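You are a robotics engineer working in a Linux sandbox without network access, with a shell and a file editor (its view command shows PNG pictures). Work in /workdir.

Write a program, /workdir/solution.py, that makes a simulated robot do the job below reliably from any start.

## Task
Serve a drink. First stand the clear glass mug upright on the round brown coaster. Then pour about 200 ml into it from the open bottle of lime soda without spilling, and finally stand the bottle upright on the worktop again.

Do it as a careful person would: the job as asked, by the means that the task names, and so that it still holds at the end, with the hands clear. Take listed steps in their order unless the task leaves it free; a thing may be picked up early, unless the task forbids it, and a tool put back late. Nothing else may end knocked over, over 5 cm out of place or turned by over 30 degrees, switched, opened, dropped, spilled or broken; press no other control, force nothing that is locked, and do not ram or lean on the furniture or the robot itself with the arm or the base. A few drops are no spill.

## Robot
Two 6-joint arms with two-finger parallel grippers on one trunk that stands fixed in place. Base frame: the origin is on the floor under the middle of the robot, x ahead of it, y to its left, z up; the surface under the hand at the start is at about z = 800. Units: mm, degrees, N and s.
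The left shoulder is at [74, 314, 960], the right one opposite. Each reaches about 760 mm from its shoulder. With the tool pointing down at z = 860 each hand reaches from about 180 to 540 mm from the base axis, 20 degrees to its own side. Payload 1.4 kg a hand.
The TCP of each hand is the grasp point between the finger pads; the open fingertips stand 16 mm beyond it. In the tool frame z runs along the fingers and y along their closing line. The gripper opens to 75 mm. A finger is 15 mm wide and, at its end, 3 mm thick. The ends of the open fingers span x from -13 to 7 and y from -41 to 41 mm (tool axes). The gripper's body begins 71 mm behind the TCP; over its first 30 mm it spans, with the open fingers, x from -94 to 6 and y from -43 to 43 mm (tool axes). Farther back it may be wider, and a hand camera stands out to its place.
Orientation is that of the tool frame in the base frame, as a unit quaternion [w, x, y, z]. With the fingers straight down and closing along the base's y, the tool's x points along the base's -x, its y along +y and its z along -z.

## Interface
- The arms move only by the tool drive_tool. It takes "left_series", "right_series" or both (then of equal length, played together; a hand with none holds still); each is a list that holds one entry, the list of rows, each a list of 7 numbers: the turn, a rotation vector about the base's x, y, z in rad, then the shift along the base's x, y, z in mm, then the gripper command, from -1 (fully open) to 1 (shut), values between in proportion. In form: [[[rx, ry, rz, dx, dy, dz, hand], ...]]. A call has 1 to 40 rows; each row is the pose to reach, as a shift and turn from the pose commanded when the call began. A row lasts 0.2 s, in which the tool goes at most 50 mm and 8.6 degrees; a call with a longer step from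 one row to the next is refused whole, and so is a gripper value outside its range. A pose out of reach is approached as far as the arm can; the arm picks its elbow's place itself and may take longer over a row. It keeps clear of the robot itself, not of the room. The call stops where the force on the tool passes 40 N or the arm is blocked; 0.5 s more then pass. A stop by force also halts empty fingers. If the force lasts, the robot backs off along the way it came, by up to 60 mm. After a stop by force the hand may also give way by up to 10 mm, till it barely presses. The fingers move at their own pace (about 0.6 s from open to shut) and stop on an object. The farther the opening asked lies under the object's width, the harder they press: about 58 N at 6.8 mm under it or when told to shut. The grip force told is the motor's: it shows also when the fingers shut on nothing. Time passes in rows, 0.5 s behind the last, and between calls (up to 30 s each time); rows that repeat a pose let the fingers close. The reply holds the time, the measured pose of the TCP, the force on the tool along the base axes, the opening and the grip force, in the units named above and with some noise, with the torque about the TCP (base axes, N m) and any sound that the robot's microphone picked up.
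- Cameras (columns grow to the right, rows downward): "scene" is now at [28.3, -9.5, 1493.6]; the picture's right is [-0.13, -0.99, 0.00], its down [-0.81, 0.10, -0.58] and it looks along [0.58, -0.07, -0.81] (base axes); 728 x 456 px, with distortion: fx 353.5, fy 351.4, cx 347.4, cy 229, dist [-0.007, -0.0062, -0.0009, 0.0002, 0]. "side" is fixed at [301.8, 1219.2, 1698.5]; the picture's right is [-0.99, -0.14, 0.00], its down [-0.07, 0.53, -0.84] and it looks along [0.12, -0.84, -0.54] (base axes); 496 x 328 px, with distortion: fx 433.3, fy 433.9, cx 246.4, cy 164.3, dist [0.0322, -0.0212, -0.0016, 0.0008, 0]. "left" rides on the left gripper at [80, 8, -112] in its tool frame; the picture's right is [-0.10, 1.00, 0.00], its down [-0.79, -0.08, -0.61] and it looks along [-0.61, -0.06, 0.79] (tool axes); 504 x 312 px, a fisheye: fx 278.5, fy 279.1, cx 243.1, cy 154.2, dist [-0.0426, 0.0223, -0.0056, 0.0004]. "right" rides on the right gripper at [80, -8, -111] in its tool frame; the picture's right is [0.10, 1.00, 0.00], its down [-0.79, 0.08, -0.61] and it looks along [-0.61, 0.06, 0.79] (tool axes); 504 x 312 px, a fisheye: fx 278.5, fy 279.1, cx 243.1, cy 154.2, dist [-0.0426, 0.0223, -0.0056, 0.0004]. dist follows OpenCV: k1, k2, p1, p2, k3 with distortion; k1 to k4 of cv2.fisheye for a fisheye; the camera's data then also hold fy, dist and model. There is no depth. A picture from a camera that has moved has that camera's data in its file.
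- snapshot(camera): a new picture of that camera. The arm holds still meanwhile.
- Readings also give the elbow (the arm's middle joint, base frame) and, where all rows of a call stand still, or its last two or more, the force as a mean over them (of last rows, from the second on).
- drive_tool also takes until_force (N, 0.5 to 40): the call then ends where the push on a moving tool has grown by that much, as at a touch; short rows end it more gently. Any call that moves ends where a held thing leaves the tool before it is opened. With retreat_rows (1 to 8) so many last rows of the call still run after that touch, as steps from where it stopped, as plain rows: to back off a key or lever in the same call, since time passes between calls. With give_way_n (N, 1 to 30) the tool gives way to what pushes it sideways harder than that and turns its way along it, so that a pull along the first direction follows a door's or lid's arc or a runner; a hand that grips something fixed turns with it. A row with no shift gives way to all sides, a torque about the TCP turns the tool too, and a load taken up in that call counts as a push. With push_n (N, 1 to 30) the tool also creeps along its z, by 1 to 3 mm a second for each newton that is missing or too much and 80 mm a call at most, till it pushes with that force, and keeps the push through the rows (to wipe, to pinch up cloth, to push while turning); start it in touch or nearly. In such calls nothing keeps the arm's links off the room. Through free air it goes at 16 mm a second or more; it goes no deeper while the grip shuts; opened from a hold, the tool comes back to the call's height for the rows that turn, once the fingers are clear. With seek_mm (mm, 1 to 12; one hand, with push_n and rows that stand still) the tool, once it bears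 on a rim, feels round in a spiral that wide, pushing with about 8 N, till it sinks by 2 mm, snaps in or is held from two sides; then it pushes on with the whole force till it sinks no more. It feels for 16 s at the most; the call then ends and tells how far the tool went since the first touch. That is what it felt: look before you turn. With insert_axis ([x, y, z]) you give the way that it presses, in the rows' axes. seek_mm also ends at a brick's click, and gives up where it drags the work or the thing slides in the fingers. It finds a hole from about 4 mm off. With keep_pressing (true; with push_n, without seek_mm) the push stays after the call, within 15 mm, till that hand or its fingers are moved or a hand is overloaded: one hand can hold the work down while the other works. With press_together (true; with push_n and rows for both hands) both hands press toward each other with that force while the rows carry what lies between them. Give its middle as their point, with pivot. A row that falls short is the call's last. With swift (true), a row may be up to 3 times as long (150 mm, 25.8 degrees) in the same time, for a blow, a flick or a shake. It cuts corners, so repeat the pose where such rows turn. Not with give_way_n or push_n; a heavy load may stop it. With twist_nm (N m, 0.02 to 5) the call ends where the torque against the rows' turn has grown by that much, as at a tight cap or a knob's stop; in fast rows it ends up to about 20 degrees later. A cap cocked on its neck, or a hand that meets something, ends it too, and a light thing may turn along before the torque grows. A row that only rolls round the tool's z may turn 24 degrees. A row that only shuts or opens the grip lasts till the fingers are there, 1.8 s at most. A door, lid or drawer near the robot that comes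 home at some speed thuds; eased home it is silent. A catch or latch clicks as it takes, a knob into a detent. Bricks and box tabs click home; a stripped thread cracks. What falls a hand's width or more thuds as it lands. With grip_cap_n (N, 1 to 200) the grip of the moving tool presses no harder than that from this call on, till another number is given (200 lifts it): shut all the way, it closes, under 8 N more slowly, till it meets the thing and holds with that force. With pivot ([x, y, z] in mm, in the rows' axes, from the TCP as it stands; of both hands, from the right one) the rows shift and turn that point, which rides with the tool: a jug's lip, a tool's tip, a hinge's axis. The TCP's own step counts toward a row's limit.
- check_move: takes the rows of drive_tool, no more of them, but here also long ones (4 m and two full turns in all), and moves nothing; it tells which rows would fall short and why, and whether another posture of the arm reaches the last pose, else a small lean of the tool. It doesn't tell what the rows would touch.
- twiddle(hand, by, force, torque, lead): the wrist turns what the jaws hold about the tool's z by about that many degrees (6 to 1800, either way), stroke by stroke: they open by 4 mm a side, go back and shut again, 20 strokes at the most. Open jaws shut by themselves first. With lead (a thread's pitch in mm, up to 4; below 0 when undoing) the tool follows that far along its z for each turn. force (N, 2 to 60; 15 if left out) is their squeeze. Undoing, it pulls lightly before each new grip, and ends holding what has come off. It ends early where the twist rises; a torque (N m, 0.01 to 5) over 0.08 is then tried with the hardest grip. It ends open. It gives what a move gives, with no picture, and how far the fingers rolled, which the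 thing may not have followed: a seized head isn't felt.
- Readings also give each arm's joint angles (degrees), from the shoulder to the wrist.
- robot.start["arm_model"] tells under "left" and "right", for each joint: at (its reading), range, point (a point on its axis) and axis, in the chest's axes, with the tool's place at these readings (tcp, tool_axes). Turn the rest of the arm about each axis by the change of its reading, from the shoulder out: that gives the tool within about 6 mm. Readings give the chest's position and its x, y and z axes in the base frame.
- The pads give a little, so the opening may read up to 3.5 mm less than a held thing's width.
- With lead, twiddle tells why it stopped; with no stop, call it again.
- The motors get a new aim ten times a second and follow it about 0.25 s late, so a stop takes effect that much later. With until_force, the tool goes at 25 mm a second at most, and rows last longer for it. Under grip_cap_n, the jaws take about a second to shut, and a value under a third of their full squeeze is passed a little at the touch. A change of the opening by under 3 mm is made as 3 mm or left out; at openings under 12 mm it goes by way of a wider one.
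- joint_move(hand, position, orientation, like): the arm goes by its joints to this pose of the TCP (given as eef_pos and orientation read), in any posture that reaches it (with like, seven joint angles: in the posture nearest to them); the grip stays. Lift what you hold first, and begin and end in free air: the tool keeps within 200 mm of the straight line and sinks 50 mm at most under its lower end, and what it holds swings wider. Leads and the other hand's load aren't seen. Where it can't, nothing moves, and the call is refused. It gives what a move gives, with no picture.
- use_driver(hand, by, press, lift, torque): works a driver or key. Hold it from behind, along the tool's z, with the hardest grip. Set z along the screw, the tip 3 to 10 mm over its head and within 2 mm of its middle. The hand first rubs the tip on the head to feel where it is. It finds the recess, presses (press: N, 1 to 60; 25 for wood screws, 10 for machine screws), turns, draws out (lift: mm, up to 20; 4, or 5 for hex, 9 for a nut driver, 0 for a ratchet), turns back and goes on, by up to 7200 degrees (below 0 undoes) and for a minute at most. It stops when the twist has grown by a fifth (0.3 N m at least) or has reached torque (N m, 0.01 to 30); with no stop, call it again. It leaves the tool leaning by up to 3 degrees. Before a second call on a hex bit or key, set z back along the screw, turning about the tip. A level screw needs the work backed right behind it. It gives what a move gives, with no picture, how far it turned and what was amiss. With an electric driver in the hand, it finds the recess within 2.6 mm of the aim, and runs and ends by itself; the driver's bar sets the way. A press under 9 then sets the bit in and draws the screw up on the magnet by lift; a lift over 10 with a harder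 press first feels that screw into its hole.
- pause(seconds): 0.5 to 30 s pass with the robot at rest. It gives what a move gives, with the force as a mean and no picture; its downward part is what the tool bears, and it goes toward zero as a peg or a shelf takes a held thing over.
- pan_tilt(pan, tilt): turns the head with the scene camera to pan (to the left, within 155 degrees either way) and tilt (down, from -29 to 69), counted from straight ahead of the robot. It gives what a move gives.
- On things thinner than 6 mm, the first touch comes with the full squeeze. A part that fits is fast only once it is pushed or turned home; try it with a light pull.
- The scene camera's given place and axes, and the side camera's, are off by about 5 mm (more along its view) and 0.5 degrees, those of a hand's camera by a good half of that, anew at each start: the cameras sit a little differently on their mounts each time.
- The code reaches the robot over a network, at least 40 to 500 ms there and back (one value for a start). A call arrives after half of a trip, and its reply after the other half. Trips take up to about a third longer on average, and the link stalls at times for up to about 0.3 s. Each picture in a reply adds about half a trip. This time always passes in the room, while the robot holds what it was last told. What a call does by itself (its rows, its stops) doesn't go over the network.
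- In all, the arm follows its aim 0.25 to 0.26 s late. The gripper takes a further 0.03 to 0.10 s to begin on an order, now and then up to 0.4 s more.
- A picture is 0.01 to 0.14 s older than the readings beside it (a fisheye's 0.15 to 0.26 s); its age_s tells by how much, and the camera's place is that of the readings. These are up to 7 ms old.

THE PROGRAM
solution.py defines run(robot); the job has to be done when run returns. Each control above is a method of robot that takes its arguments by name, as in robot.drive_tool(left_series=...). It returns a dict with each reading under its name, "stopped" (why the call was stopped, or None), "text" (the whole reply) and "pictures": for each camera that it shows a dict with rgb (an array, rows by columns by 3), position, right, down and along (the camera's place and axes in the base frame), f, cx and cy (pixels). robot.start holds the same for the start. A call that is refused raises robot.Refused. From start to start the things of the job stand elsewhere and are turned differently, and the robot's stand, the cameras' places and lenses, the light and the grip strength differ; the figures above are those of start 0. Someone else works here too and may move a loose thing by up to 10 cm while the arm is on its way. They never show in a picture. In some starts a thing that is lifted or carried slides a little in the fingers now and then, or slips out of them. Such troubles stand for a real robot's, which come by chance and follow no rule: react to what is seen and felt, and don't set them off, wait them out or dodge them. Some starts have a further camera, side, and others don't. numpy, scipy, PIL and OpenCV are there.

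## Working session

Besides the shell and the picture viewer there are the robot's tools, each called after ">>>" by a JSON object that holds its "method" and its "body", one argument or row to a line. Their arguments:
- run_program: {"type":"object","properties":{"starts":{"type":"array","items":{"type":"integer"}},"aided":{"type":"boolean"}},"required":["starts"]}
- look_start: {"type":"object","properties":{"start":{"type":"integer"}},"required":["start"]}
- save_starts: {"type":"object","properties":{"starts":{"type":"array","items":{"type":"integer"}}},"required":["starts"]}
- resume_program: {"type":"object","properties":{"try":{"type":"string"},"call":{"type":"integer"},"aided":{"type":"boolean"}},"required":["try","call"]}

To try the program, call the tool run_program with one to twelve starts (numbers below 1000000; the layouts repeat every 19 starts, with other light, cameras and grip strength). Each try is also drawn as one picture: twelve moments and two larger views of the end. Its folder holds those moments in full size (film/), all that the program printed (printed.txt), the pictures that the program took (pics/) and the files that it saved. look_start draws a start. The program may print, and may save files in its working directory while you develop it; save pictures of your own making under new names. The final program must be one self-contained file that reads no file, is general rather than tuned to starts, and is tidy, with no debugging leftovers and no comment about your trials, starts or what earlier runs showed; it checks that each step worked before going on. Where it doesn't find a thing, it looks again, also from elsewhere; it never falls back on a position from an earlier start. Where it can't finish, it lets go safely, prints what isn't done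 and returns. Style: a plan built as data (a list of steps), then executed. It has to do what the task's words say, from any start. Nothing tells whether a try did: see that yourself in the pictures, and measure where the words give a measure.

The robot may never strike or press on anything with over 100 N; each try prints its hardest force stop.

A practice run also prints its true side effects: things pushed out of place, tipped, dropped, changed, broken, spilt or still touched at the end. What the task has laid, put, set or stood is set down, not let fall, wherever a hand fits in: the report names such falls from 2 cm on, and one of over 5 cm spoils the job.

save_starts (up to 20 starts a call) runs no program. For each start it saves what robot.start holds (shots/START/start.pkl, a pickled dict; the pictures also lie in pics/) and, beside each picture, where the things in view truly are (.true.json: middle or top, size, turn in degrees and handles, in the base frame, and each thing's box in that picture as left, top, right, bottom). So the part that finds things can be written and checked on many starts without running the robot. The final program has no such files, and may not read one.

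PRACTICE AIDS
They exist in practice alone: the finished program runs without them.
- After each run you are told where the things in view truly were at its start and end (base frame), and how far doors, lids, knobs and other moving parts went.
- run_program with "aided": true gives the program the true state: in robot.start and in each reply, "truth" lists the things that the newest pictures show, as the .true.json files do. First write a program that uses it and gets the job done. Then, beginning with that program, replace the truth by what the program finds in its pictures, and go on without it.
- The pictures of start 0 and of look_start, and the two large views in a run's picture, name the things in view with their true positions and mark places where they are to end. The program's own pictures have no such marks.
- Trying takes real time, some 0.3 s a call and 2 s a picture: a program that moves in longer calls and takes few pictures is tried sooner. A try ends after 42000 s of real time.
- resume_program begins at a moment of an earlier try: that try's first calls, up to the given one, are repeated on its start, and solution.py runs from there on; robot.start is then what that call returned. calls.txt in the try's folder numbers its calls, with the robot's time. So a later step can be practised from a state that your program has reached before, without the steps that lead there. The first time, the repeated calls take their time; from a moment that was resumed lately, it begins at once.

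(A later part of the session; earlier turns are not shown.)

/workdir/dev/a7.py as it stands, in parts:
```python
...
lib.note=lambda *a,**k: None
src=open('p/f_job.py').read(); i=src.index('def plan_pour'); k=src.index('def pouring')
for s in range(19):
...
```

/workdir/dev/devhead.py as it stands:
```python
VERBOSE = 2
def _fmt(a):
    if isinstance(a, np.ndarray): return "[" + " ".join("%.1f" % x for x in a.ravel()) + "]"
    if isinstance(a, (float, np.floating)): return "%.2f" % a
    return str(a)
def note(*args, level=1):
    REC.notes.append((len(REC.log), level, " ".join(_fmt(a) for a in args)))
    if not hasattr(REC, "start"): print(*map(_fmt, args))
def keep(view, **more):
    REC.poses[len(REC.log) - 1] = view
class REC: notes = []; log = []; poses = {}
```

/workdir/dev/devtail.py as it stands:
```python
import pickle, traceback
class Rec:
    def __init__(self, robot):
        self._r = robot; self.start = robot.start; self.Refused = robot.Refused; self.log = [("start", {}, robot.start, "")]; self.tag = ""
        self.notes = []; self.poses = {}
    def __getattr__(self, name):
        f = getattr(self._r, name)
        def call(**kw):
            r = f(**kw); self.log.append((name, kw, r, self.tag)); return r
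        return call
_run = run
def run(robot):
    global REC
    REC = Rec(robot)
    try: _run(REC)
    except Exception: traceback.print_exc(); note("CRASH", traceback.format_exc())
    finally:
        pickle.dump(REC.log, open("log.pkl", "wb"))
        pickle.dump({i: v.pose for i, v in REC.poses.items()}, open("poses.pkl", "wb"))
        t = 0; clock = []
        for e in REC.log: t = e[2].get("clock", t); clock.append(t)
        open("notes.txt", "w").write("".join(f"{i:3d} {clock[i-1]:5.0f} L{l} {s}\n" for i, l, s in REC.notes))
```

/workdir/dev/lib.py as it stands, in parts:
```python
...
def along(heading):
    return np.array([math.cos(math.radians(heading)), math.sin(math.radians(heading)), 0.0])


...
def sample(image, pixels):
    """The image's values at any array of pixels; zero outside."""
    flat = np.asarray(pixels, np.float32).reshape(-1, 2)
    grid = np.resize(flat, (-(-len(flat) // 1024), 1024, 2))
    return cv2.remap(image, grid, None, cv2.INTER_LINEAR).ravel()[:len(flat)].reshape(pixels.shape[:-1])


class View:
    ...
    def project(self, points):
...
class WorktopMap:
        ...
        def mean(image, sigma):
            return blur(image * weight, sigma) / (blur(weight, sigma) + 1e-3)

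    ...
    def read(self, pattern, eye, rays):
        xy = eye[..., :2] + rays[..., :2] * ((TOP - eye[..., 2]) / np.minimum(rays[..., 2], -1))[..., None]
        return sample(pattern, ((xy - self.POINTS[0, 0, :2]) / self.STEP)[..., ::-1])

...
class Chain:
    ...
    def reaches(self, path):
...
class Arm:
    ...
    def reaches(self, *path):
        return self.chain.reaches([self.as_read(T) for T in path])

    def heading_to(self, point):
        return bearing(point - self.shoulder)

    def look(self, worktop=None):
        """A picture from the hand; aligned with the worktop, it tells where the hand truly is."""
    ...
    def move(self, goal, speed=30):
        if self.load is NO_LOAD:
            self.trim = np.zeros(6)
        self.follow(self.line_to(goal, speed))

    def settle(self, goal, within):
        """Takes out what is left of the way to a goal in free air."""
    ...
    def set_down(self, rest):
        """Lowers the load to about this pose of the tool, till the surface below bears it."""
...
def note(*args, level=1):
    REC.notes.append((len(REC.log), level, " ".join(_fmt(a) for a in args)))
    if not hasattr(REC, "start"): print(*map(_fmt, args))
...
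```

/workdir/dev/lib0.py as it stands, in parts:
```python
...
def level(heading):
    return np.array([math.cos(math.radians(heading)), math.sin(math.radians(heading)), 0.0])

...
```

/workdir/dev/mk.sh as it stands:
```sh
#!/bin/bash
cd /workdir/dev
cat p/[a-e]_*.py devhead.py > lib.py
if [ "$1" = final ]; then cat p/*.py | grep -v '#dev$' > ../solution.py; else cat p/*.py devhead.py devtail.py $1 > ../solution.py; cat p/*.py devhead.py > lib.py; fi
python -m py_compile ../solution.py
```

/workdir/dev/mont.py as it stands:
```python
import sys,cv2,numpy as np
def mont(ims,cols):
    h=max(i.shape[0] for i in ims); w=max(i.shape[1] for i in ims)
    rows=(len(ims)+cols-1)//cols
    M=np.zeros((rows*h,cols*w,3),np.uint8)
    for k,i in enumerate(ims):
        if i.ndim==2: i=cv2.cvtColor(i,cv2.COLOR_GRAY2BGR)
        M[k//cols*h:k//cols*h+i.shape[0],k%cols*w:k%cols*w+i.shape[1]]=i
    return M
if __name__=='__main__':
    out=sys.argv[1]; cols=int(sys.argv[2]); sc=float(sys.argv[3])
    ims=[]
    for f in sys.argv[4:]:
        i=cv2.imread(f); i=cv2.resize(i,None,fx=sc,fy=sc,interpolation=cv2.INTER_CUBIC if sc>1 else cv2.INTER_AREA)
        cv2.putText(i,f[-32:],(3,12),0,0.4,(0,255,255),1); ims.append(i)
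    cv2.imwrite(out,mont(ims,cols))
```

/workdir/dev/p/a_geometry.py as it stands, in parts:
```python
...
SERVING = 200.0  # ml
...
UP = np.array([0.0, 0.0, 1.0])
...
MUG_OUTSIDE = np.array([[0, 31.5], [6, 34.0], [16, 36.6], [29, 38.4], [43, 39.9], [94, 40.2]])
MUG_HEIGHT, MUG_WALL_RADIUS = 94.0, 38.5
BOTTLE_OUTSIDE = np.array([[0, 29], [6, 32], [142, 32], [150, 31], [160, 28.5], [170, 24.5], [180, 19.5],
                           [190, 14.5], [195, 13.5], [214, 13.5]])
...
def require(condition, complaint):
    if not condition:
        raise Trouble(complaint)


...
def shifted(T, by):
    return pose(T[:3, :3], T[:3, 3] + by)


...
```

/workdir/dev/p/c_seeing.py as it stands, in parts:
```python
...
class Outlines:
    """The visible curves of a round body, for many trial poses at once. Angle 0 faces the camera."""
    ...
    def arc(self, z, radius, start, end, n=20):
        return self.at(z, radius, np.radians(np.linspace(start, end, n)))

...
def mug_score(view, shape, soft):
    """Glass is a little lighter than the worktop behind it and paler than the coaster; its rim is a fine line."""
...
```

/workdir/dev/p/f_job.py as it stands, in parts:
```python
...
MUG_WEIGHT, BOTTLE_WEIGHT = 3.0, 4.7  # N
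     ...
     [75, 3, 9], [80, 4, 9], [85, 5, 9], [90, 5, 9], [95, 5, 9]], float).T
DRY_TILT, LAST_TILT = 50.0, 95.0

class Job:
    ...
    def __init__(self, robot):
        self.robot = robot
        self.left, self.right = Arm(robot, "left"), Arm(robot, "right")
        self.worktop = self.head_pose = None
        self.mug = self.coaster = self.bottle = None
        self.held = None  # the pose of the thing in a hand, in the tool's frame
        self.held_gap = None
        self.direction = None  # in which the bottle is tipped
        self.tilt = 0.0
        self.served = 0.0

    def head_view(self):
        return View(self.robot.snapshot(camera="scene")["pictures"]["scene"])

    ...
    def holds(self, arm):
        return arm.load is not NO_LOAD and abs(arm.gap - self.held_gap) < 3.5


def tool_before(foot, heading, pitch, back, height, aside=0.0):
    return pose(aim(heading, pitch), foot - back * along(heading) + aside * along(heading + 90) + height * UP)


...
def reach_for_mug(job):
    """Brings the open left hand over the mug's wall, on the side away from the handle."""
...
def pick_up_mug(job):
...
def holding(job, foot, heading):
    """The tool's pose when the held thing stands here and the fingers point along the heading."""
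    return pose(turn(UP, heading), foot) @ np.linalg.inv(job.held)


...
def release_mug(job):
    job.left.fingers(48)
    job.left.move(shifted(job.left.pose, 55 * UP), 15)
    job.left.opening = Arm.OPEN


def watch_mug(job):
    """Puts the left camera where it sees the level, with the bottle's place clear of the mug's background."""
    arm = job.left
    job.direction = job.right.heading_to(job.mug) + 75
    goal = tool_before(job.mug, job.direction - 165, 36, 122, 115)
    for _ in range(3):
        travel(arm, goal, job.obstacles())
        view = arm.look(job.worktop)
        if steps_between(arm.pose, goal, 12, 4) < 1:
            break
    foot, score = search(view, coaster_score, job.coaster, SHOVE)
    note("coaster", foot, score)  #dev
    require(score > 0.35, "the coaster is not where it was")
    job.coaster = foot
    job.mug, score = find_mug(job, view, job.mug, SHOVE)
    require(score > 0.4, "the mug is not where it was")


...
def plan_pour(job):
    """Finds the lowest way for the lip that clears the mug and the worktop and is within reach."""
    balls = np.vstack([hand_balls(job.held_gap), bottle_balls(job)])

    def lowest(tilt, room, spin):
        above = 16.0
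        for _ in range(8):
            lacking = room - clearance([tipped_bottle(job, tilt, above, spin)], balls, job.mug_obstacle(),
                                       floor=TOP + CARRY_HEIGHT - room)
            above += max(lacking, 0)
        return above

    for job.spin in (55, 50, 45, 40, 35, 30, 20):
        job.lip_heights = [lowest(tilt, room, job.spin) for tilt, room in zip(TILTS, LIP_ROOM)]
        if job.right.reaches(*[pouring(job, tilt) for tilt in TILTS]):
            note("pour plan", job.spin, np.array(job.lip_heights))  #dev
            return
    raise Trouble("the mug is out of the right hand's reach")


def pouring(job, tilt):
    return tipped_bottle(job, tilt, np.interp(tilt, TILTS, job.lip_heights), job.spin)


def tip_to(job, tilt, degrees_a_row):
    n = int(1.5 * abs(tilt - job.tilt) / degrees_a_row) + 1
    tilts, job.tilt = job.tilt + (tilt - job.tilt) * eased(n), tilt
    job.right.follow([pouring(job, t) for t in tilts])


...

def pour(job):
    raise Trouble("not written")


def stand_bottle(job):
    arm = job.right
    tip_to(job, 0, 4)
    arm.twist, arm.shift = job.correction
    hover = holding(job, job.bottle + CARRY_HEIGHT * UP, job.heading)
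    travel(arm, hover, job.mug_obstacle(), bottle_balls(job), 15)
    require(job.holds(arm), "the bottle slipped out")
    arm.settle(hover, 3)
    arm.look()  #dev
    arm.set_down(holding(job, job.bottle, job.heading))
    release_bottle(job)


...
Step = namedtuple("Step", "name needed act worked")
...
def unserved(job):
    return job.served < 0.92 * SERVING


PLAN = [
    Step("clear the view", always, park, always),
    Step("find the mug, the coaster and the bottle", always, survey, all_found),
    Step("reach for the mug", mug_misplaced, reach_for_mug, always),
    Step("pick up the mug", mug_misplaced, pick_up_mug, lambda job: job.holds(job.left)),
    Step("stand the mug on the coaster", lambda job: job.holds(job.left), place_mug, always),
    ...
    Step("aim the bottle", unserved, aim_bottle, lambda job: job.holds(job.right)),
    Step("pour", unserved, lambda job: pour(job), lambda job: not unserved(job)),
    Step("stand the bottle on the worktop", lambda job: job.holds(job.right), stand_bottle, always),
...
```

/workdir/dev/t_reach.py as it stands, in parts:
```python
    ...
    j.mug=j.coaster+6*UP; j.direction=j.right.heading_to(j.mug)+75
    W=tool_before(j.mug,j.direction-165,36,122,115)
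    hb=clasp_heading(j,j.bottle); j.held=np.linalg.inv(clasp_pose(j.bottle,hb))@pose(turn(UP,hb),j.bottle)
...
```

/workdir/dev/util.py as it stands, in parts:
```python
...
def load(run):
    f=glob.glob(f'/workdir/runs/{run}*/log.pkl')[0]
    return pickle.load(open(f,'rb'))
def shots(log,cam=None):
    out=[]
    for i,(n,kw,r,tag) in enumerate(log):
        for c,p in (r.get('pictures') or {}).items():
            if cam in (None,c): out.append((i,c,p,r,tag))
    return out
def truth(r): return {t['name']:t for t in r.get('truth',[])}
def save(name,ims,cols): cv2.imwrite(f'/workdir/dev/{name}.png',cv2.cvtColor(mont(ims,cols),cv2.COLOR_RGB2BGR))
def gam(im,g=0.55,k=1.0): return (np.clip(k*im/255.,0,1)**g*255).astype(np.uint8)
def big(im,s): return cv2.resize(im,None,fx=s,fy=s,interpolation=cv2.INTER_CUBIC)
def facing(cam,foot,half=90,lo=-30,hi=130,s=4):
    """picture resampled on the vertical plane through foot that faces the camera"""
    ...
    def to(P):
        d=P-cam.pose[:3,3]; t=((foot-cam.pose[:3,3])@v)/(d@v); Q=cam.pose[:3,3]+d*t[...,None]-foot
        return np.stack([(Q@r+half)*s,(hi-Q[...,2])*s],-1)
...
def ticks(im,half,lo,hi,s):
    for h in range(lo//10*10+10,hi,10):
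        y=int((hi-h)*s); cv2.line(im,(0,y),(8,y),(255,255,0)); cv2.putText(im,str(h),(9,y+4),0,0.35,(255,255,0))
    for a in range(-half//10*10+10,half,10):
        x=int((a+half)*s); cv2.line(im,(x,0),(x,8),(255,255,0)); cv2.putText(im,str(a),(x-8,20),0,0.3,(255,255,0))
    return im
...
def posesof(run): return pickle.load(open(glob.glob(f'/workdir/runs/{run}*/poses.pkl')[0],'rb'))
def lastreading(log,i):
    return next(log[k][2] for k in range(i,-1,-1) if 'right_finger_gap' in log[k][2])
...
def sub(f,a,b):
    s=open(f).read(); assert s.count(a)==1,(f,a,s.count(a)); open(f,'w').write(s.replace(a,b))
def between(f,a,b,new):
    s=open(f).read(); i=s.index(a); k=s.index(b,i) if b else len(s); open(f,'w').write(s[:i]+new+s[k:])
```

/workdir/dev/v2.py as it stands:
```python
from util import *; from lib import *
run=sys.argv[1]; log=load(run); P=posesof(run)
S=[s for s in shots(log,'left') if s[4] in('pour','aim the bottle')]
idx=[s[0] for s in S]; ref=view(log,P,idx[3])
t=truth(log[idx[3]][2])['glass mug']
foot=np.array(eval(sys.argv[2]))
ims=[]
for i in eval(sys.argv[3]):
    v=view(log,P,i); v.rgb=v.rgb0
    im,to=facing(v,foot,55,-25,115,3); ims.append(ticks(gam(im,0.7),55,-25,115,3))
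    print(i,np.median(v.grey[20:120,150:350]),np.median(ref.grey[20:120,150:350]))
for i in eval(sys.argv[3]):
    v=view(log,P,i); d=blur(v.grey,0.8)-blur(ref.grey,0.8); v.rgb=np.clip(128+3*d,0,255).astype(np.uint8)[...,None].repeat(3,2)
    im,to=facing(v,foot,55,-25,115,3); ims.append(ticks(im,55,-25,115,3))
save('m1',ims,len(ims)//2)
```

```bash
cd /workdir/dev; python - <<'EOF'
from util import *
sub('p/a_geometry.py','MUG_HEIGHT, MUG_WALL_RADIUS = 94.0, 38.5\n','MUG_INSIDE = np.array([[9, 31.0], [16, 33.2], [29, 35.0], [43, 36.5], [94, 36.8]])\nMUG_HEIGHT, MUG_WALL_RADIUS = 94.0, 38.5\n')
open('p/c_seeing.py','a').write('''LEVELS = np.arange(13, 90, 0.5)


def far_wall(view, foot):
    """How light the mug's far wall looks, as a row of values for each of the LEVELS."""
    shape = Outlines(view, foot[None], UP)
    wall = np.vstack([shape.arc(z, np.interp(z, *MUG_INSIDE.T), 125, 235, 31) for z in LEVELS])
    return sample(view.light, view.project(wall))


def millilitres(wall, empty_wall):
    """What the mug holds: behind the soda, its far wall looks lighter than it did before."""
    lighter = np.median(wall - empty_wall, 1)
    full = max(0.7 * np.percentile(lighter, 90), 0.2)
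    evidence = np.cumsum(np.clip(lighter, 0, full) - full / 2)
    if evidence.max() <= 0:
        return 0.0
    z = np.linspace(MUG_INSIDE[0, 0], LEVELS[np.argmax(evidence)], 50)
    note("level", z[-1], "full", full)  #dev
    return math.pi * np.mean(np.interp(z, *MUG_INSIDE.T) ** 2) * (z[-1] - z[0]) / 1000


''')
f='p/f_job.py'
sub(f,'job.direction - 165, 36, 122, 115','job.direction - 165, 42, 118, 129')
sub('t_reach.py','j.direction-165,36,122,115','j.direction-165,42,118,129')
sub(f,'(55, 50, 45, 40, 35, 30, 20)','range(70, 15, -5)')
sub(f,'DRY_TILT, LAST_TILT = 50.0, 95.0','''DRY_TILT, FIRST_TILT, SURE_TILT, LAST_TILT = 50.0, 64.0, 87.0, 95.0
ML_A_DEGREE = 24.0  # while the soda runs
AFTERFLOW = 0.6  # what still runs after a picture, as a share of what ran since the one before''')
between(f,'def pour(job)','def stand_bottle','''def measure_soda(job):
    """Reads the level in the mug; gives what has come since the last time."""
    view, before = job.left.look(), job.served
    job.served = millilitres(far_wall(view, job.mug), job.empty_wall)
    job.right.load = job.right.load._replace(weight=BOTTLE_WEIGHT - job.served / 102)
    note("tilt", job.tilt, "served", job.served, mug_score(view, Outlines(view, job.mug[None], UP), 1.0))  #dev
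    return job.served - before


def pour(job):
    """Tips the bottle by ever smaller steps as the soda nears the serving, tips it back and checks the level."""
    tilt = FIRST_TILT
    tip_to(job, tilt, 2)
    job.right.settle(pouring(job, tilt), 2)
    if not job.served:
        job.empty_wall = far_wall(job.left.look(), job.mug)
    for _ in range(3):
        lacking = SERVING - job.served
        while lacking > 6:
            require(job.holds(job.right), "the bottle slipped out")
            require(tilt < (LAST_TILT if job.served else SURE_TILT), "too little soda shows in the mug")
            tilt += np.clip(0.75 * lacking / ML_A_DEGREE, 0.3, 2 if job.served else 3)
            tip_to(job, tilt, 1 if tilt - job.tilt < 4 else 3)
            gained = measure_soda(job)
            lacking = SERVING - job.served - AFTERFLOW * gained
        tip_to(job, FIRST_TILT - 4, 7)
        measure_soda(job)
        if not unserved(job):
            return


''')
sub(f,"        self.served = 0.0\n","        self.served, self.empty_wall = 0.0, None\n")
sub(f,'lambda job: pour(job)','pour')
open('x2.py','w').write('''def weigh(job):
    """practice only: put the mug on the kitchen scale and look at its display"""
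    arm = job.left
    reach_for_mug(job); pick_up_mug(job)
    arm.load = arm.load._replace(weight=MUG_WEIGHT + job.served / 102)
    spot = np.array([680., 500, 818]) + [-9, -1, 0]
    arm.move(shifted(arm.pose, 25 * UP), 5)
    h = arm.heading_to(spot)
    up = holding(job, spot + 35 * UP, h)
    note("reach", arm.reaches(up))
    arm.move(up, 8); arm.look(job.worktop); arm.settle(up, 3)
    arm.set_down(holding(job, spot, h)); release_mug(job); job.mug = spot
    arm.move(shifted(arm.pose, 30 * UP), 10)
    for back in (190, 220):
        arm.move(tool_before(np.array([620., 500, 818]), 10, 10, back - 190, 130), 15); arm.look()
    job.head_view()
PLAN.append(Step("weigh", always, weigh, always))
''')
EOF
./mk.sh x2.py; python t_reach.py $(seq 0 18) | cut -c1-200; python - <<'EOF'
import sys; sys.path.insert(0,'/workdir/dev')
from util import *; from lib import *
log=load('007'); P=posesof('007'); foot=np.array([459.2,71,806.])
e=far_wall(view(log,P,62),foot)
for i,c,p,r,tag in shots(log,'left'):
    if tag=='pour': print(i,millilitres(far_wall(view(log,P,i),foot),e))
import glob
for f in glob.glob('/workdir/shots/1/pics/*scene*.true.json'):
    print([t for t in json.load(open(f))['things'] if 'scale' in t['name']])
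EOF
```

```text
0 pitch 40 dh 0 0 watch True 51 clasp 0 pour .......... 70 [83 61 51 43 37 31 24 18 16] hands 35 0.0s
1 pitch 40 dh 0 0 watch True 51 clasp 12 pour .......... 55 [85 61 51 43 37 31 24 21 18] hands 28 0.1s
2 pitch 40 dh 0 0 watch True 51 clasp 12 pour .......... 65 [83 61 51 43 37 31 24 18 16] hands 31 0.1s
3 pitch 46 dh 0 0 watch True 51 clasp 0 pour .......... 60 [84 60 50 43 37 30 24 18 16] hands 29 0.1s
4 pitch 40 dh 0 0 watch True 51 clasp 0 pour .......... 70 [83 61 51 43 37 31 24 18 16] hands 35 0.0s
5 pitch 40 dh 0 0 watch True 51 clasp 0 pour .......... 55 [85 61 51 43 37 31 24 21 18] hands 28 0.1s
6 pitch 40 dh 0 0 watch True 51 clasp 0 pour .......... 70 [83 61 51 43 37 31 24 18 16] hands 35 0.0s
7 pitch 40 dh 0 0 watch True 51 clasp 0 pour .......... 70 [83 61 51 43 37 31 24 18 16] hands 35 0.0s
8 pitch 40 dh 0 0 watch True 51 clasp 0 pour .......... 70 [83 61 51 43 37 31 24 18 16] hands 35 0.0s
9 pitch 52 dh 0 0 watch True 51 clasp 0 pour .......... 70 [83 61 51 43 37 31 24 18 16] hands 35 0.1s
10 pitch 40 dh 0 0 watch True 51 clasp 0 pour .......... 70 [83 61 51 43 37 31 24 18 16] hands 35 0.0s
11 pitch 40 dh 0 0 watch True 51 clasp 12 pour .......... 35 [95 69 61 53 50 47 44 40 37] hands 37 0.2s
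12 pitch 40 dh 0 0 watch True 51 clasp 60 pour .......... 70 [83 61 51 43 37 31 24 18 16] hands 35 0.1s
13 pitch 40 dh 0 0 watch True 51 clasp 24 pour .......... 70 [83 61 51 43 37 31 24 18 16] hands 35 0.1s
14 pitch 40 dh 0 0 watch True 51 clasp 12 pour .......... 60 [84 60 50 43 37 30 24 18 16] hands 29 0.1s
15 pitch 40 dh 0 -15 watch True 51 clasp 0 pour .......... 50 [88 61 51 43 37 33 29 26 23] hands 29 0.1s
16 pitch 40 dh 0 0 watch True 51 clasp 12 pour .......... 70 [83 61 51 43 37 31 24 18 16] hands 35 0.0s
17 pitch 40 dh 0 0 watch True 51 clasp 0 pour .......... 70 [83 61 51 43 37 31 24 18 16] hands 35 0.0s
18 pitch 40 dh 0 0 watch True 51 clasp 48 pour .......... 70 [83 61 51 43 37 31 24 18 16] hands 35 0.1s
59 0.0
62 0.0
64 0.0
66 0.0
68 0.0
70 0.0
72 0.0
74 0.0
level 18.00 full 0.20
76 29.647769877193774
level 28.00 full 0.21
78 66.30879015752157
level 39.50 full 0.29
80 111.8234878384999
level 49.00 full 0.35
82 151.37640914648284
level 60.50 full 0.31
84 199.56003956328234
level 62.50 full 0.29
85 207.95816231583754
level 65.00 full 0.29
86 218.46502360830618
level 67.00 full 0.31
88 226.87647645687406
level 66.50 full 0.33
90 224.7775010129831
level 66.00 full 0.35
92 222.6722596042214
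level 66.00 full 0.35
95 222.6722596042214
[{'name': 'kitchen scale tare button', 'centre': [594.0, 435.0, 819.0], 'handles': [[594.0, 435.0, 821.0]], 'moves': 'slides', 'axis': [0.0, 0.0, -1.0], 'now': -0.0, 'shut_open': [0.0, 2.0], 'box': [153, 201, 162, 207]}, {'name': 'kitchen scale', 'centre': [680.0, 490.0, 809.0], 'size': [170.0, 220.0, 18.0], 'yaw': -90.0, 'tilt': 0, 'foot_top_z': [800.0, 818.0], 'box': [98, 148, 188, 215]}]
```

```bash
cd /workdir/dev; sed -i 's/\[680., 500, 818\]/[690., 490, 818]/' x2.py; ./mk.sh x2.py
```

```text
(no output)
```

>>> {"method": "run_program", "body": {
  "starts": [1],
  "aided": true
}}

```text
start 1: the program ran to its end; ended at 229 s after 125 calls; force stops 0; side effects: none; picture: runs/008_start1/film.png
truly, at the start (base frame, mm): glass mug middle [531.0, 318.0, 847.0], turned 59.0 degrees; coaster middle [550.0, 85.0, 803.0], turned 49.0 degrees; bottle of lime soda middle [435.0, -179.0, 907.0], turned -103.0 degrees; main worktop top [625.0, 0.0, 800.0], turned 0.0 degrees; bottle cap middle [600.0, -170.0, 808.0], turned 0.0 degrees; top drawer middle [445.0, -280.0, 636.0], slid to 0.0 (shut 0.0, open 360.0); grey and yellow cloth middle [707.0, -417.0, 825.0], its own corners [[696.0, -466.0, 804.0], [822.0, -407.0, 805.0], [777.0, -529.0, 805.0], [544.0, -424.0, 806.0]], 34% lying open; kitchen scale tare button middle [594.0, 435.0, 819.0], slid to -0.0 (shut 0.0, open 2.0); kitchen scale middle [680.0, 490.0, 809.0], turned -90.0 degrees; kettle switch middle [748.0, -64.0, 838.0], turned to 0.0 degrees (shut 0.0, open 14.0); right burner cap middle [545.0, 905.0, 841.0], turned 0.0 degrees; right pan support middle [545.0, 905.0, 835.0], turned 0.0 degrees
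truly, at the end (base frame, mm): glass mug middle [672.0, 498.0, 865.0], turned 77.0 degrees; coaster middle [550.0, 85.0, 803.0], turned 49.0 degrees; bottle of lime soda middle [435.0, -184.0, 907.0], turned -110.0 degrees; main worktop top [625.0, 0.0, 800.0], turned 0.0 degrees; kitchen scale tare button middle [594.0, 435.0, 819.0], slid to -0.0 (shut 0.0, open 2.0); kitchen scale middle [680.0, 490.0, 809.0], turned -90.0 degrees; teaspoon middle [800.0, 280.0, 807.0], turned 84.0 degrees; rice jar middle [935.0, 560.0, 882.0], turned -90.0 degrees; lid middle [935.0, 560.0, 967.0], turned -90.0 degrees; mug middle [930.0, 360.0, 847.0], turned 160.0 degrees; bottle cap middle [600.0, -170.0, 808.0], turned 0.0 degrees; right burner cap middle [545.0, 905.0, 841.0], turned 0.0 degrees; right pan support middle [545.0, 905.0, 835.0], turned 0.0 degrees
truly, parts that move: top drawer slides from 0 (shut) to 360 (open) mm: 0 at the start, 0 to 0 on the way, 0 at the end; kitchen scale tare button slides from 0 (shut) to 2 (open) mm: -0 at the start, -0 to -0 on the way, -0 at the end; kettle switch turns from 0 (shut) to 14 (open) degrees: 0 at the start, 0 to 0 on the way, 0 at the end; electric kettle lid turns from 0 (shut) to 82 (open) degrees: -0 at the start, -0 to -0 on the way, -0 at the end; dial turns from 0 (shut) to 355 (open) degrees: 0 at the start, 0 to 0 on the way, 0 at the end
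```

```bash
cd /workdir/dev; grep L1 /workdir/runs/008_start1/notes.txt | cut -c1-170 | tail -n +22; cat /workdir/runs/008_start1/printed.txt; python - <<'EOF'
from util import *
log=load('008'); S=shots(log)[-3:]
save('m1',[gam(S[0][2]['rgb'][::-1,::-1],0.8),gam(S[1][2]['rgb'][::-1,::-1],0.8),big(S[2][2]['rgb'][120:224,60:228],3)],3)
EOF
```

```text
 30    52 L1 align 0.57 9852 True
 30    52 L1 left twist [-1.6 0.3 -1.5] shift [-10.9 -2.6 1.1]
 30    52 L1 coaster [542.3 82.1 800.0] 0.52
 30    52 L1 mug [598.3 6.1 800.0] 0.53 [547.7 95.3 806.0] 0.63
 30    52 L1 == reach for the bottle
 33    58 L1 align 0.75 12750 True
 33    58 L1 right twist [-1.0 4.6 4.0] shift [-2.5 -1.0 -15.6]
 33    58 L1 bottle [428.9 -178.3 800.0] 0.97
 35    63 L1 bottle seen off [-8.0 -0.1 6.1] [-0.2 0.1] 0.89
 37    65 L1 bottle seen off [2.0 1.5 1.4] [-1.7 -1.3] 0.86
 40    68 L1 bottle seen off [-1.1 -1.0 -1.5] [-0.0 0.1] 0.80
 40    68 L1 == pick up the bottle
 44    74 L1 gap 58.20
 47    77 L1 == bring the bottle to the mug
 47    77 L1 pour plan 55 [142.0 139.1 128.5 112.6 85.0 61.2 50.6 43.0 37.4 30.7 24.8 22.0 19.4]
 51    90 L1 == aim the bottle
 56    94 L1 mug off [4.1 -3.0 0.0] 0.64
 56    94 L1 bottle off [-13.5 -7.7 -1.0] [-10.8 -10.9 3.5] [2.3 -1.7 0.0] 0.62
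 56    94 L1 pour plan 50 [142.0 139.5 129.7 113.8 88.6 61.4 51.4 43.5 40.5 36.9 33.1 29.9 26.7]
 60    98 L1 mug off [-1.5 0.7 0.0] 0.61
 60    98 L1 bottle off [-1.7 1.9 -2.2] [-1.1 1.8 -1.9] [0.3 0.0 0.0] 0.60
 60    98 L1 pour plan 50 [142.0 139.6 129.7 113.8 88.6 61.4 51.5 43.6 40.5 36.8 33.0 29.7 26.5]
 60    98 L1 == pour
 64   104 L1 tilt 67.00 served 0.00 [0.6]
 66   107 L1 tilt 70.00 served 0.00 [0.6]
 68   109 L1 tilt 73.00 served 0.00 [0.6]
 70   111 L1 tilt 76.00 served 0.00 [0.6]
 72   113 L1 level 15.50 full 0.20
 72   113 L1 tilt 79.00 served 20.95 [0.7]
 74   115 L1 level 24.50 full 0.24
 74   115 L1 tilt 81.00 served 53.14 [0.7]
 76   117 L1 level 31.50 full 0.69
 76   117 L1 tilt 83.00 served 79.83 [0.7]
 78   119 L1 level 42.00 full 0.68
 78   119 L1 tilt 85.00 served 122.14 [0.7]
 80   121 L1 level 50.50 full 0.69
 80   121 L1 tilt 86.64 served 157.65 [0.7]
 82   122 L1 level 56.00 full 0.68
 82   122 L1 tilt 87.30 served 180.68 [0.5]
 84   124 L1 level 57.00 full 0.68
 84   124 L1 tilt 60.00 served 184.88 [0.3]
 84   124 L1 == stand the bottle on the worktop
 92   148 L1 == draw the hands clear
 96   159 L1 == weigh
 99   165 L1 align 0.66 19825 True
 99   165 L1 left twist [-1.7 -0.8 -1.9] shift [-9.5 -0.4 1.3]
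 99   165 L1 mug [588.8 81.1 800.0] 0.42 [552.9 90.2 806.0] 0.77
101   168 L1 align 0.66 9480 True
101   168 L1 left twist [-1.7 -0.7 -1.9] shift [-9.7 0.0 2.2]
101   168 L1 mug [586.2 68.8 800.0] 0.40 [550.2 93.8 806.0] 0.67
101   168 L1 handle 132.00 (np.float64(132.0), np.float32(0.74780184)) (np.float64(42.0), np.float32(0.6926769))
103   171 L1 last look [-0.6 0.7 1.4] 0.65
107   179 L1 gap 6.40
110   185 L1 reach False
113   203 L1 align 0.65 5190 True
113   203 L1 left twist [-0.9 -0.1 -1.7] shift [-14.3 -4.1 -0.4]
```

View /workdir/dev/m1.png

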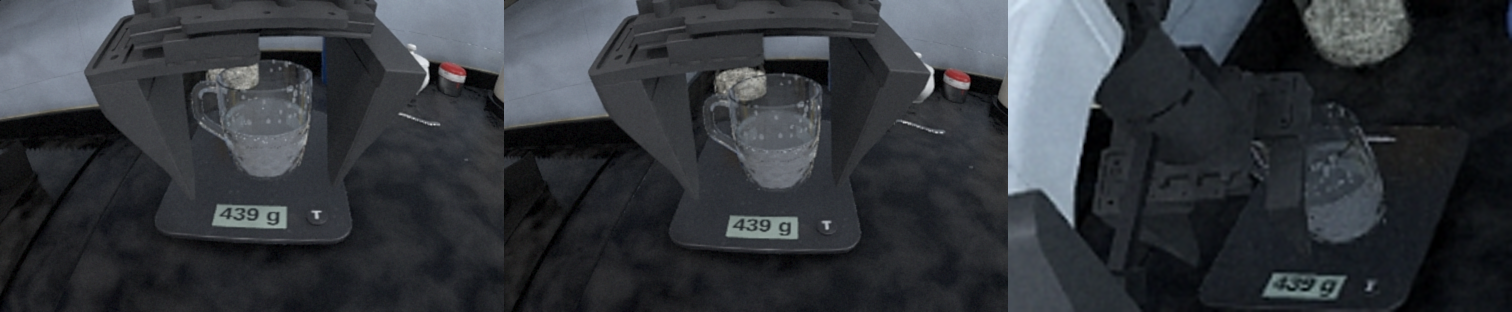

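```bash
cd /workdir/dev; python v2.py 008 "[550.3,93,806.]" "[73,77,81,83]" 2>&1 | tail -3; python - <<'EOF'
from util import *
log=load('008'); print([(s[0],s[1]) for s in shots(log) if s[4]=='pour'])
EOF
cat > x3.py <<'EOF'
exec(open('/workdir/dev/x2.py').read()) if False else None
EOF
(cat x2.py; echo 'PLAN[2:-1] = []') > x3.py; ./mk.sh x3.py
```

```text
77 36.333332 36.333332
81 37.0 36.333332
83 37.333332 36.333332
[(61, 'left'), (63, 'left'), (65, 'left'), (67, 'left'), (69, 'left'), (71, 'left'), (73, 'left'), (75, 'left'), (77, 'left'), (79, 'left'), (81, 'left'), (83, 'left')]
```

>>> {"method": "run_program", "body": {
  "starts": [1],
  "aided": true
}}

```text
start 1: the program ran to its end; ended at 74 s after 35 calls; force stops 0; side effects: none; picture: runs/009_start1/film.png
truly, at the start (base frame, mm): glass mug middle [531.0, 318.0, 847.0], turned 59.0 degrees; coaster middle [550.0, 85.0, 803.0], turned 49.0 degrees; bottle of lime soda middle [435.0, -179.0, 907.0], turned -103.0 degrees; main worktop top [625.0, 0.0, 800.0], turned 0.0 degrees; bottle cap middle [600.0, -170.0, 808.0], turned 0.0 degrees; top drawer middle [445.0, -280.0, 636.0], slid to 0.0 (shut 0.0, open 360.0); grey and yellow cloth middle [707.0, -417.0, 825.0], its own corners [[696.0, -466.0, 804.0], [822.0, -407.0, 805.0], [777.0, -529.0, 805.0], [544.0, -424.0, 806.0]], 34% lying open; kitchen scale tare button middle [594.0, 435.0, 819.0], slid to -0.0 (shut 0.0, open 2.0); kitchen scale middle [680.0, 490.0, 809.0], turned -90.0 degrees; kettle switch middle [748.0, -64.0, 838.0], turned to 0.0 degrees (shut 0.0, open 14.0); right burner cap middle [545.0, 905.0, 841.0], turned 0.0 degrees; right pan support middle [545.0, 905.0, 835.0], turned 0.0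 degrees
truly, at the end (base frame, mm): glass mug middle [673.0, 500.0, 865.0], turned 80.0 degrees; coaster middle [550.0, 85.0, 803.0], turned 49.0 degrees; bottle of lime soda middle [435.0, -179.0, 907.0], turned -103.0 degrees; main worktop top [625.0, 0.0, 800.0], turned 0.0 degrees; kitchen scale tare button middle [594.0, 435.0, 819.0], slid to -0.0 (shut 0.0, open 2.0); kitchen scale middle [680.0, 490.0, 809.0], turned -90.0 degrees; teaspoon middle [800.0, 280.0, 807.0], turned 84.0 degrees; bottle cap middle [600.0, -170.0, 808.0], turned 0.0 degrees; rice jar middle [935.0, 560.0, 882.0], turned -90.0 degrees; lid middle [935.0, 560.0, 967.0], turned -90.0 degrees; mug middle [930.0, 360.0, 847.0], turned 160.0 degrees; right burner cap middle [545.0, 905.0, 841.0], turned 0.0 degrees; right pan support middle [545.0, 905.0, 835.0], turned 0.0 degrees; top drawer middle [445.0, -280.0, 636.0], slid to 0.0 (shut 0.0, open 360.0); grey and yellow cloth middle [707.0, -417.0, 825.0], its own corners [[696.0, -466.0, 804.0], [822.0, -407.0, 805.0], [777.0, -529.0, 805.0], [544.0, -424.0, 806.0]], 34% lying open
truly, parts that move: top drawer slides from 0 (shut) to 360 (open) mm: 0 at the start, 0 to 0 on the way, 0 at the end; kitchen scale tare button slides from 0 (shut) to 2 (open) mm: -0 at the start, -0 to -0 on the way, -0 at the end; kettle switch turns from 0 (shut) to 14 (open) degrees: 0 at the start, 0 to 0 on the way, 0 at the end; dial turns from 0 (shut) to 355 (open) degrees: 0 at the start, 0 to 0 on the way, 0 at the end
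```

```bash
cd /workdir/dev; cp m1.png m2.png; python - <<'EOF'
from util import *
log=load('009'); S=shots(log)[-3:]
a=cv2.imread('m2.png'); b=cv2.resize(gam(S[1][2]['rgb'][::-1,::-1],0.8)[:,:,::-1],None,fx=1,fy=1)[:,150:330]
out=np.zeros((a.shape[0],a.shape[1]+180,3),np.uint8); out[:,:a.shape[1]]=a; out[:312,a.shape[1]:]=b; cv2.imwrite('m1.png',out)
EOF
```

```text
(no output)
```

View /workdir/dev/m1.png

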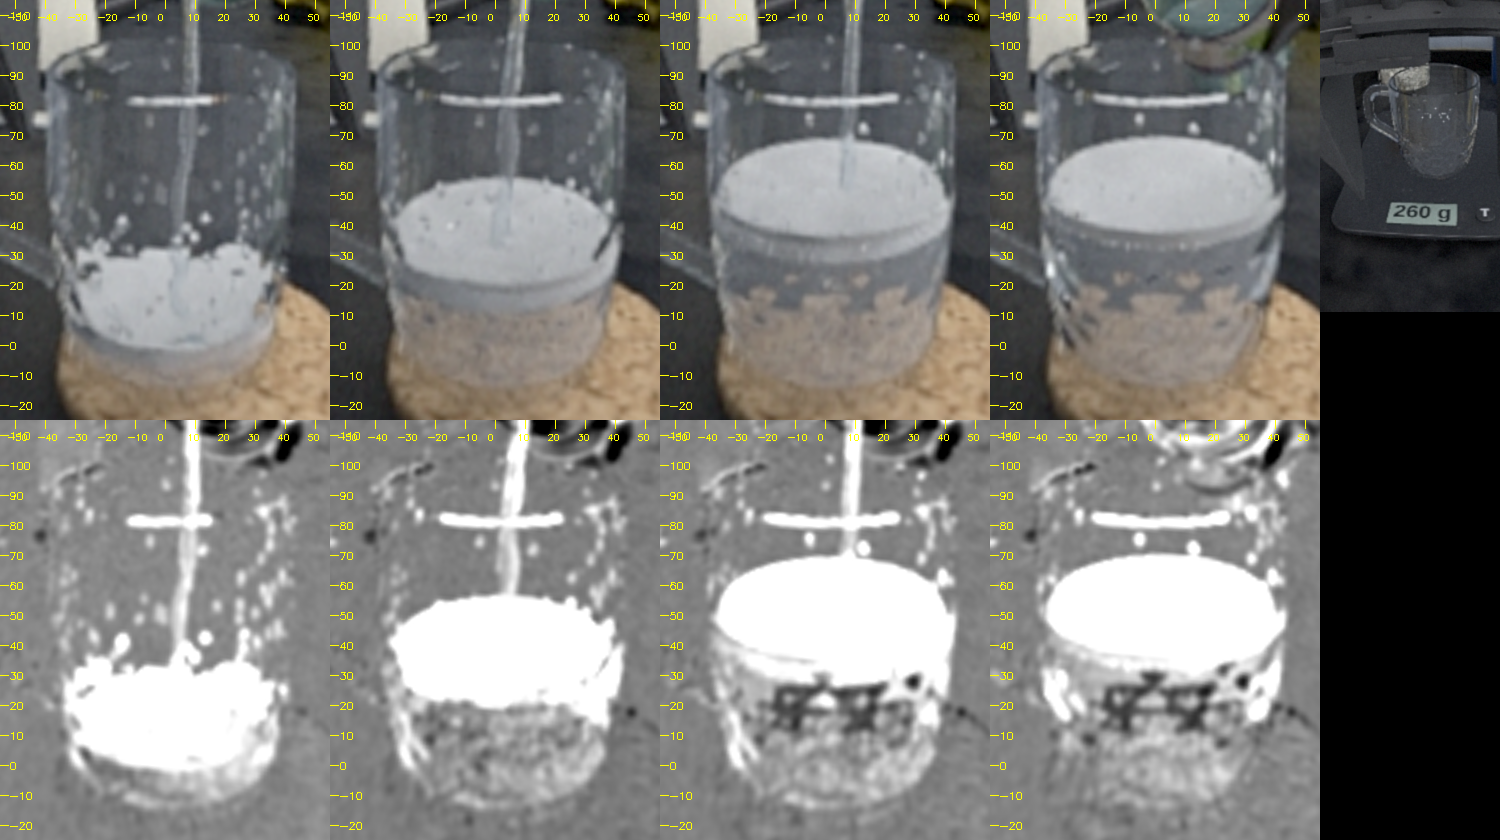

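```bash
cd /workdir/dev; head -48 /workdir/runs/008_start1/notes.txt | tail -38 | cut -c1-150; python - <<'EOF'
from util import *; from lib import *
for run in ('006','007','008'):
    log=load(run); P=posesof(run)
    for i,c,p,r,tag in shots(log):
        if tag in('stand the mug on the coaster','look at the mug on the coaster') or (tag=='reach for the mug' and i>14):
            T=truth(r); m=T['glass mug']; co=np.array(T['coaster']['centre']) if 'coaster' in T else np.zeros(3)
            print(run,i,c,tag[:12],(np.array(m['centre'])-19.5*along(m['yaw'])-co)[:2],m['tilt'],m['yaw'],m['foot_top_z'],'tcp',np.array(lastreading(log,i)['left_eef_pos'])-co)
log=load('008'); P=posesof('008'); ims=[]
for i in (83,98,100):
    v=view(log,P,i); v.rgb=v.rgb0; im,to=facing(v,np.array([550.3,93,806]),55,-25,115,3); im=ticks(gam(im,0.7),55,-25,115,3)
    for h in (55,):
        for q in to(Outlines(v,np.array([[550.3,93,806]]),UP).arc(h,36.7,0,360,36)[0]): cv2.circle(im,tuple(int(x) for x in q),1,(255,0,0),-1)
    ims.append(im)
i=[s[0] for s in shots(log,'left') if s[4]=='stand the mug on the coaster'][0]
ims.append(gam(log[i][2]['pictures']['left']['rgb'][::-1,::-1],0.7))
save('m1',ims,4)
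EOF
```

```text
  9    14 L2 room 67 option 1
  9    14 L2 room 77 option 1
 10    17 L2 left err [-0.5 -0.1 0.7] [-0.2 -0.2 0.3] trim [0.0 0.0 0.0 0.0 0.0 0.0]
 11    17 L1 align 0.65 23406 True
 11    17 L1 left twist [-1.1 -0.8 -2.0] shift [-10.7 3.0 3.2]
 11    17 L1 mug [511.1 301.7 800.0] 0.69
 11    17 L2 room 30 option 1
 12    20 L2 left err [-0.1 -1.0 -0.5] [-0.1 0.2 -0.1] trim [0.0 0.0 0.0 0.0 0.0 0.0]
 13    20 L1 align 0.59 9924 True
 13    20 L1 left twist [-0.9 -0.4 -2.0] shift [-10.1 3.9 3.4]
 13    20 L1 mug [508.9 303.6 800.0] 0.70
 13    20 L1 handle 66.00 (np.float64(54.0), np.float32(0.5149029)) (np.float64(66.0), np.float32(0.9005456))
 14    23 L2 left err [-0.5 -0.5 0.2] [-0.2 -0.0 -0.5] trim [0.0 0.0 0.0 0.0 0.0 0.0]
 15    23 L1 last look [0.9 0.5 -1.5] 0.42
 15    23 L1 == pick up the mug
 16    26 L2 left err [-0.1 -0.6 1.4] [0.1 -0.3 -0.2] trim [0.0 0.0 0.0 0.0 0.0 0.0]
 18    30 L1 gap 5.80
 19    33 L2 left err [0.3 -0.3 -1.9] [0.3 0.3 0.1] trim [0.0 0.0 0.0 0.0 0.0 0.0]
 19    33 L1 == stand the mug on the coaster
 19    33 L2 room 67 option 1
 19    33 L2 room 26 option 1
 20    37 L2 left err [-0.1 -1.6 5.5] [-0.2 -0.4 -0.1] trim [0.0 0.0 0.0 0.0 0.0 0.0]
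 21    37 L1 align 0.56 8246 True
 21    37 L1 left twist [-1.7 -0.8 -1.9] shift [-11.5 0.3 1.5]
 22    37 L1 coaster [543.5 83.7 800.0] 0.58
 23    40 L2 left err [2.3 4.6 2.3] [-0.4 0.5 -0.0] trim [-0.7 0.4 -0.3 0.5 -1.0 -0.4]
 24    41 L2 left err [1.1 -1.6 0.8] [-0.3 -0.4 -0.3] trim [-0.1 0.4 0.3 -0.2 -0.3 -0.2]
 25    44 L2 left err [-0.1 -1.3 4.3] [-0.4 -0.3 -0.1] trim [-0.1 0.4 0.3 -0.2 -0.3 -0.2]
 26    46 L2 left err [-0.1 -0.2 3.0] [-0.4 -0.3 -0.1] trim [0.0 0.0 0.0 0.0 0.0 0.0]
 28    50 L2 left err [-1.7 -1.1 -6.3] [0.4 0.7 -0.2] trim [0.0 0.0 0.0 0.0 0.0 0.0]
 28    50 L1 == look at the mug on the coaster
 28    50 L2 room 22 option 1
 29    52 L2 left err [-0.1 1.1 -3.5] [0.1 0.7 0.2] trim [0.0 0.0 0.0 0.0 0.0 0.0]
 30    52 L1 align 0.57 9852 True
 30    52 L1 left twist [-1.6 0.3 -1.5] shift [-10.9 -2.6 1.1]
 30    52 L1 coaster [542.3 82.1 800.0] 0.52
 30    52 L1 mug [598.3 6.1 800.0] 0.53 [547.7 95.3 806.0] 0.63
 30    52 L1 == reach for the bottle
006 16 left reach for th [ 49.1  212.83] 0 56.0 [800.0, 894.0] tcp [-39.6 211.2 171.1]
006 18 left reach for th [ 49.1  212.83] 0 56.0 [800.0, 894.0] tcp [-36.5 213.2 118.1]
006 20 left reach for th [ 49.1  212.83] 0 56.0 [800.0, 894.0] tcp [ 41.6 175.2 122. ]
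006 28 left stand the mu [-2.49 -4.05] 1 42.0 [834.0, 929.0] tcp [-15.7 -35.8 115.2]
006 29 scene stand the mu [-2.49 -4.05] 1 42.0 [834.0, 929.0] tcp [-15.7 -35.8 115.2]
006 38 left look at the  [ 0.28 -8.79] 0 41.0 [806.0, 900.0] tcp [-80.5  73.8 113.6]
007 20 left stand the mu [-1.3  -3.26] 1 47.0 [825.0, 921.0] tcp [-18.4 -42.5 112.6]
007 21 scene stand the mu [-1.3  -3.26] 1 47.0 [825.0, 921.0] tcp [-18.4 -42.5 112.6]
007 30 left look at the  [-8.3  -6.26] 0 47.0 [806.0, 900.0] tcp [-85.7  81.1 122.9]
008 20 left stand the mu [-0.57 -8.74] 1 37.0 [831.0, 927.0] tcp [-14.4 -41.6 111.6]
008 21 scene stand the mu [-0.57 -8.74] 1 37.0 [831.0, 927.0] tcp [-14.4 -41.6 111.6]
008 29 left look at the  [8.22 6.54] 0 36.0 [806.0, 900.0] tcp [-71.6  92.6 127. ]
```

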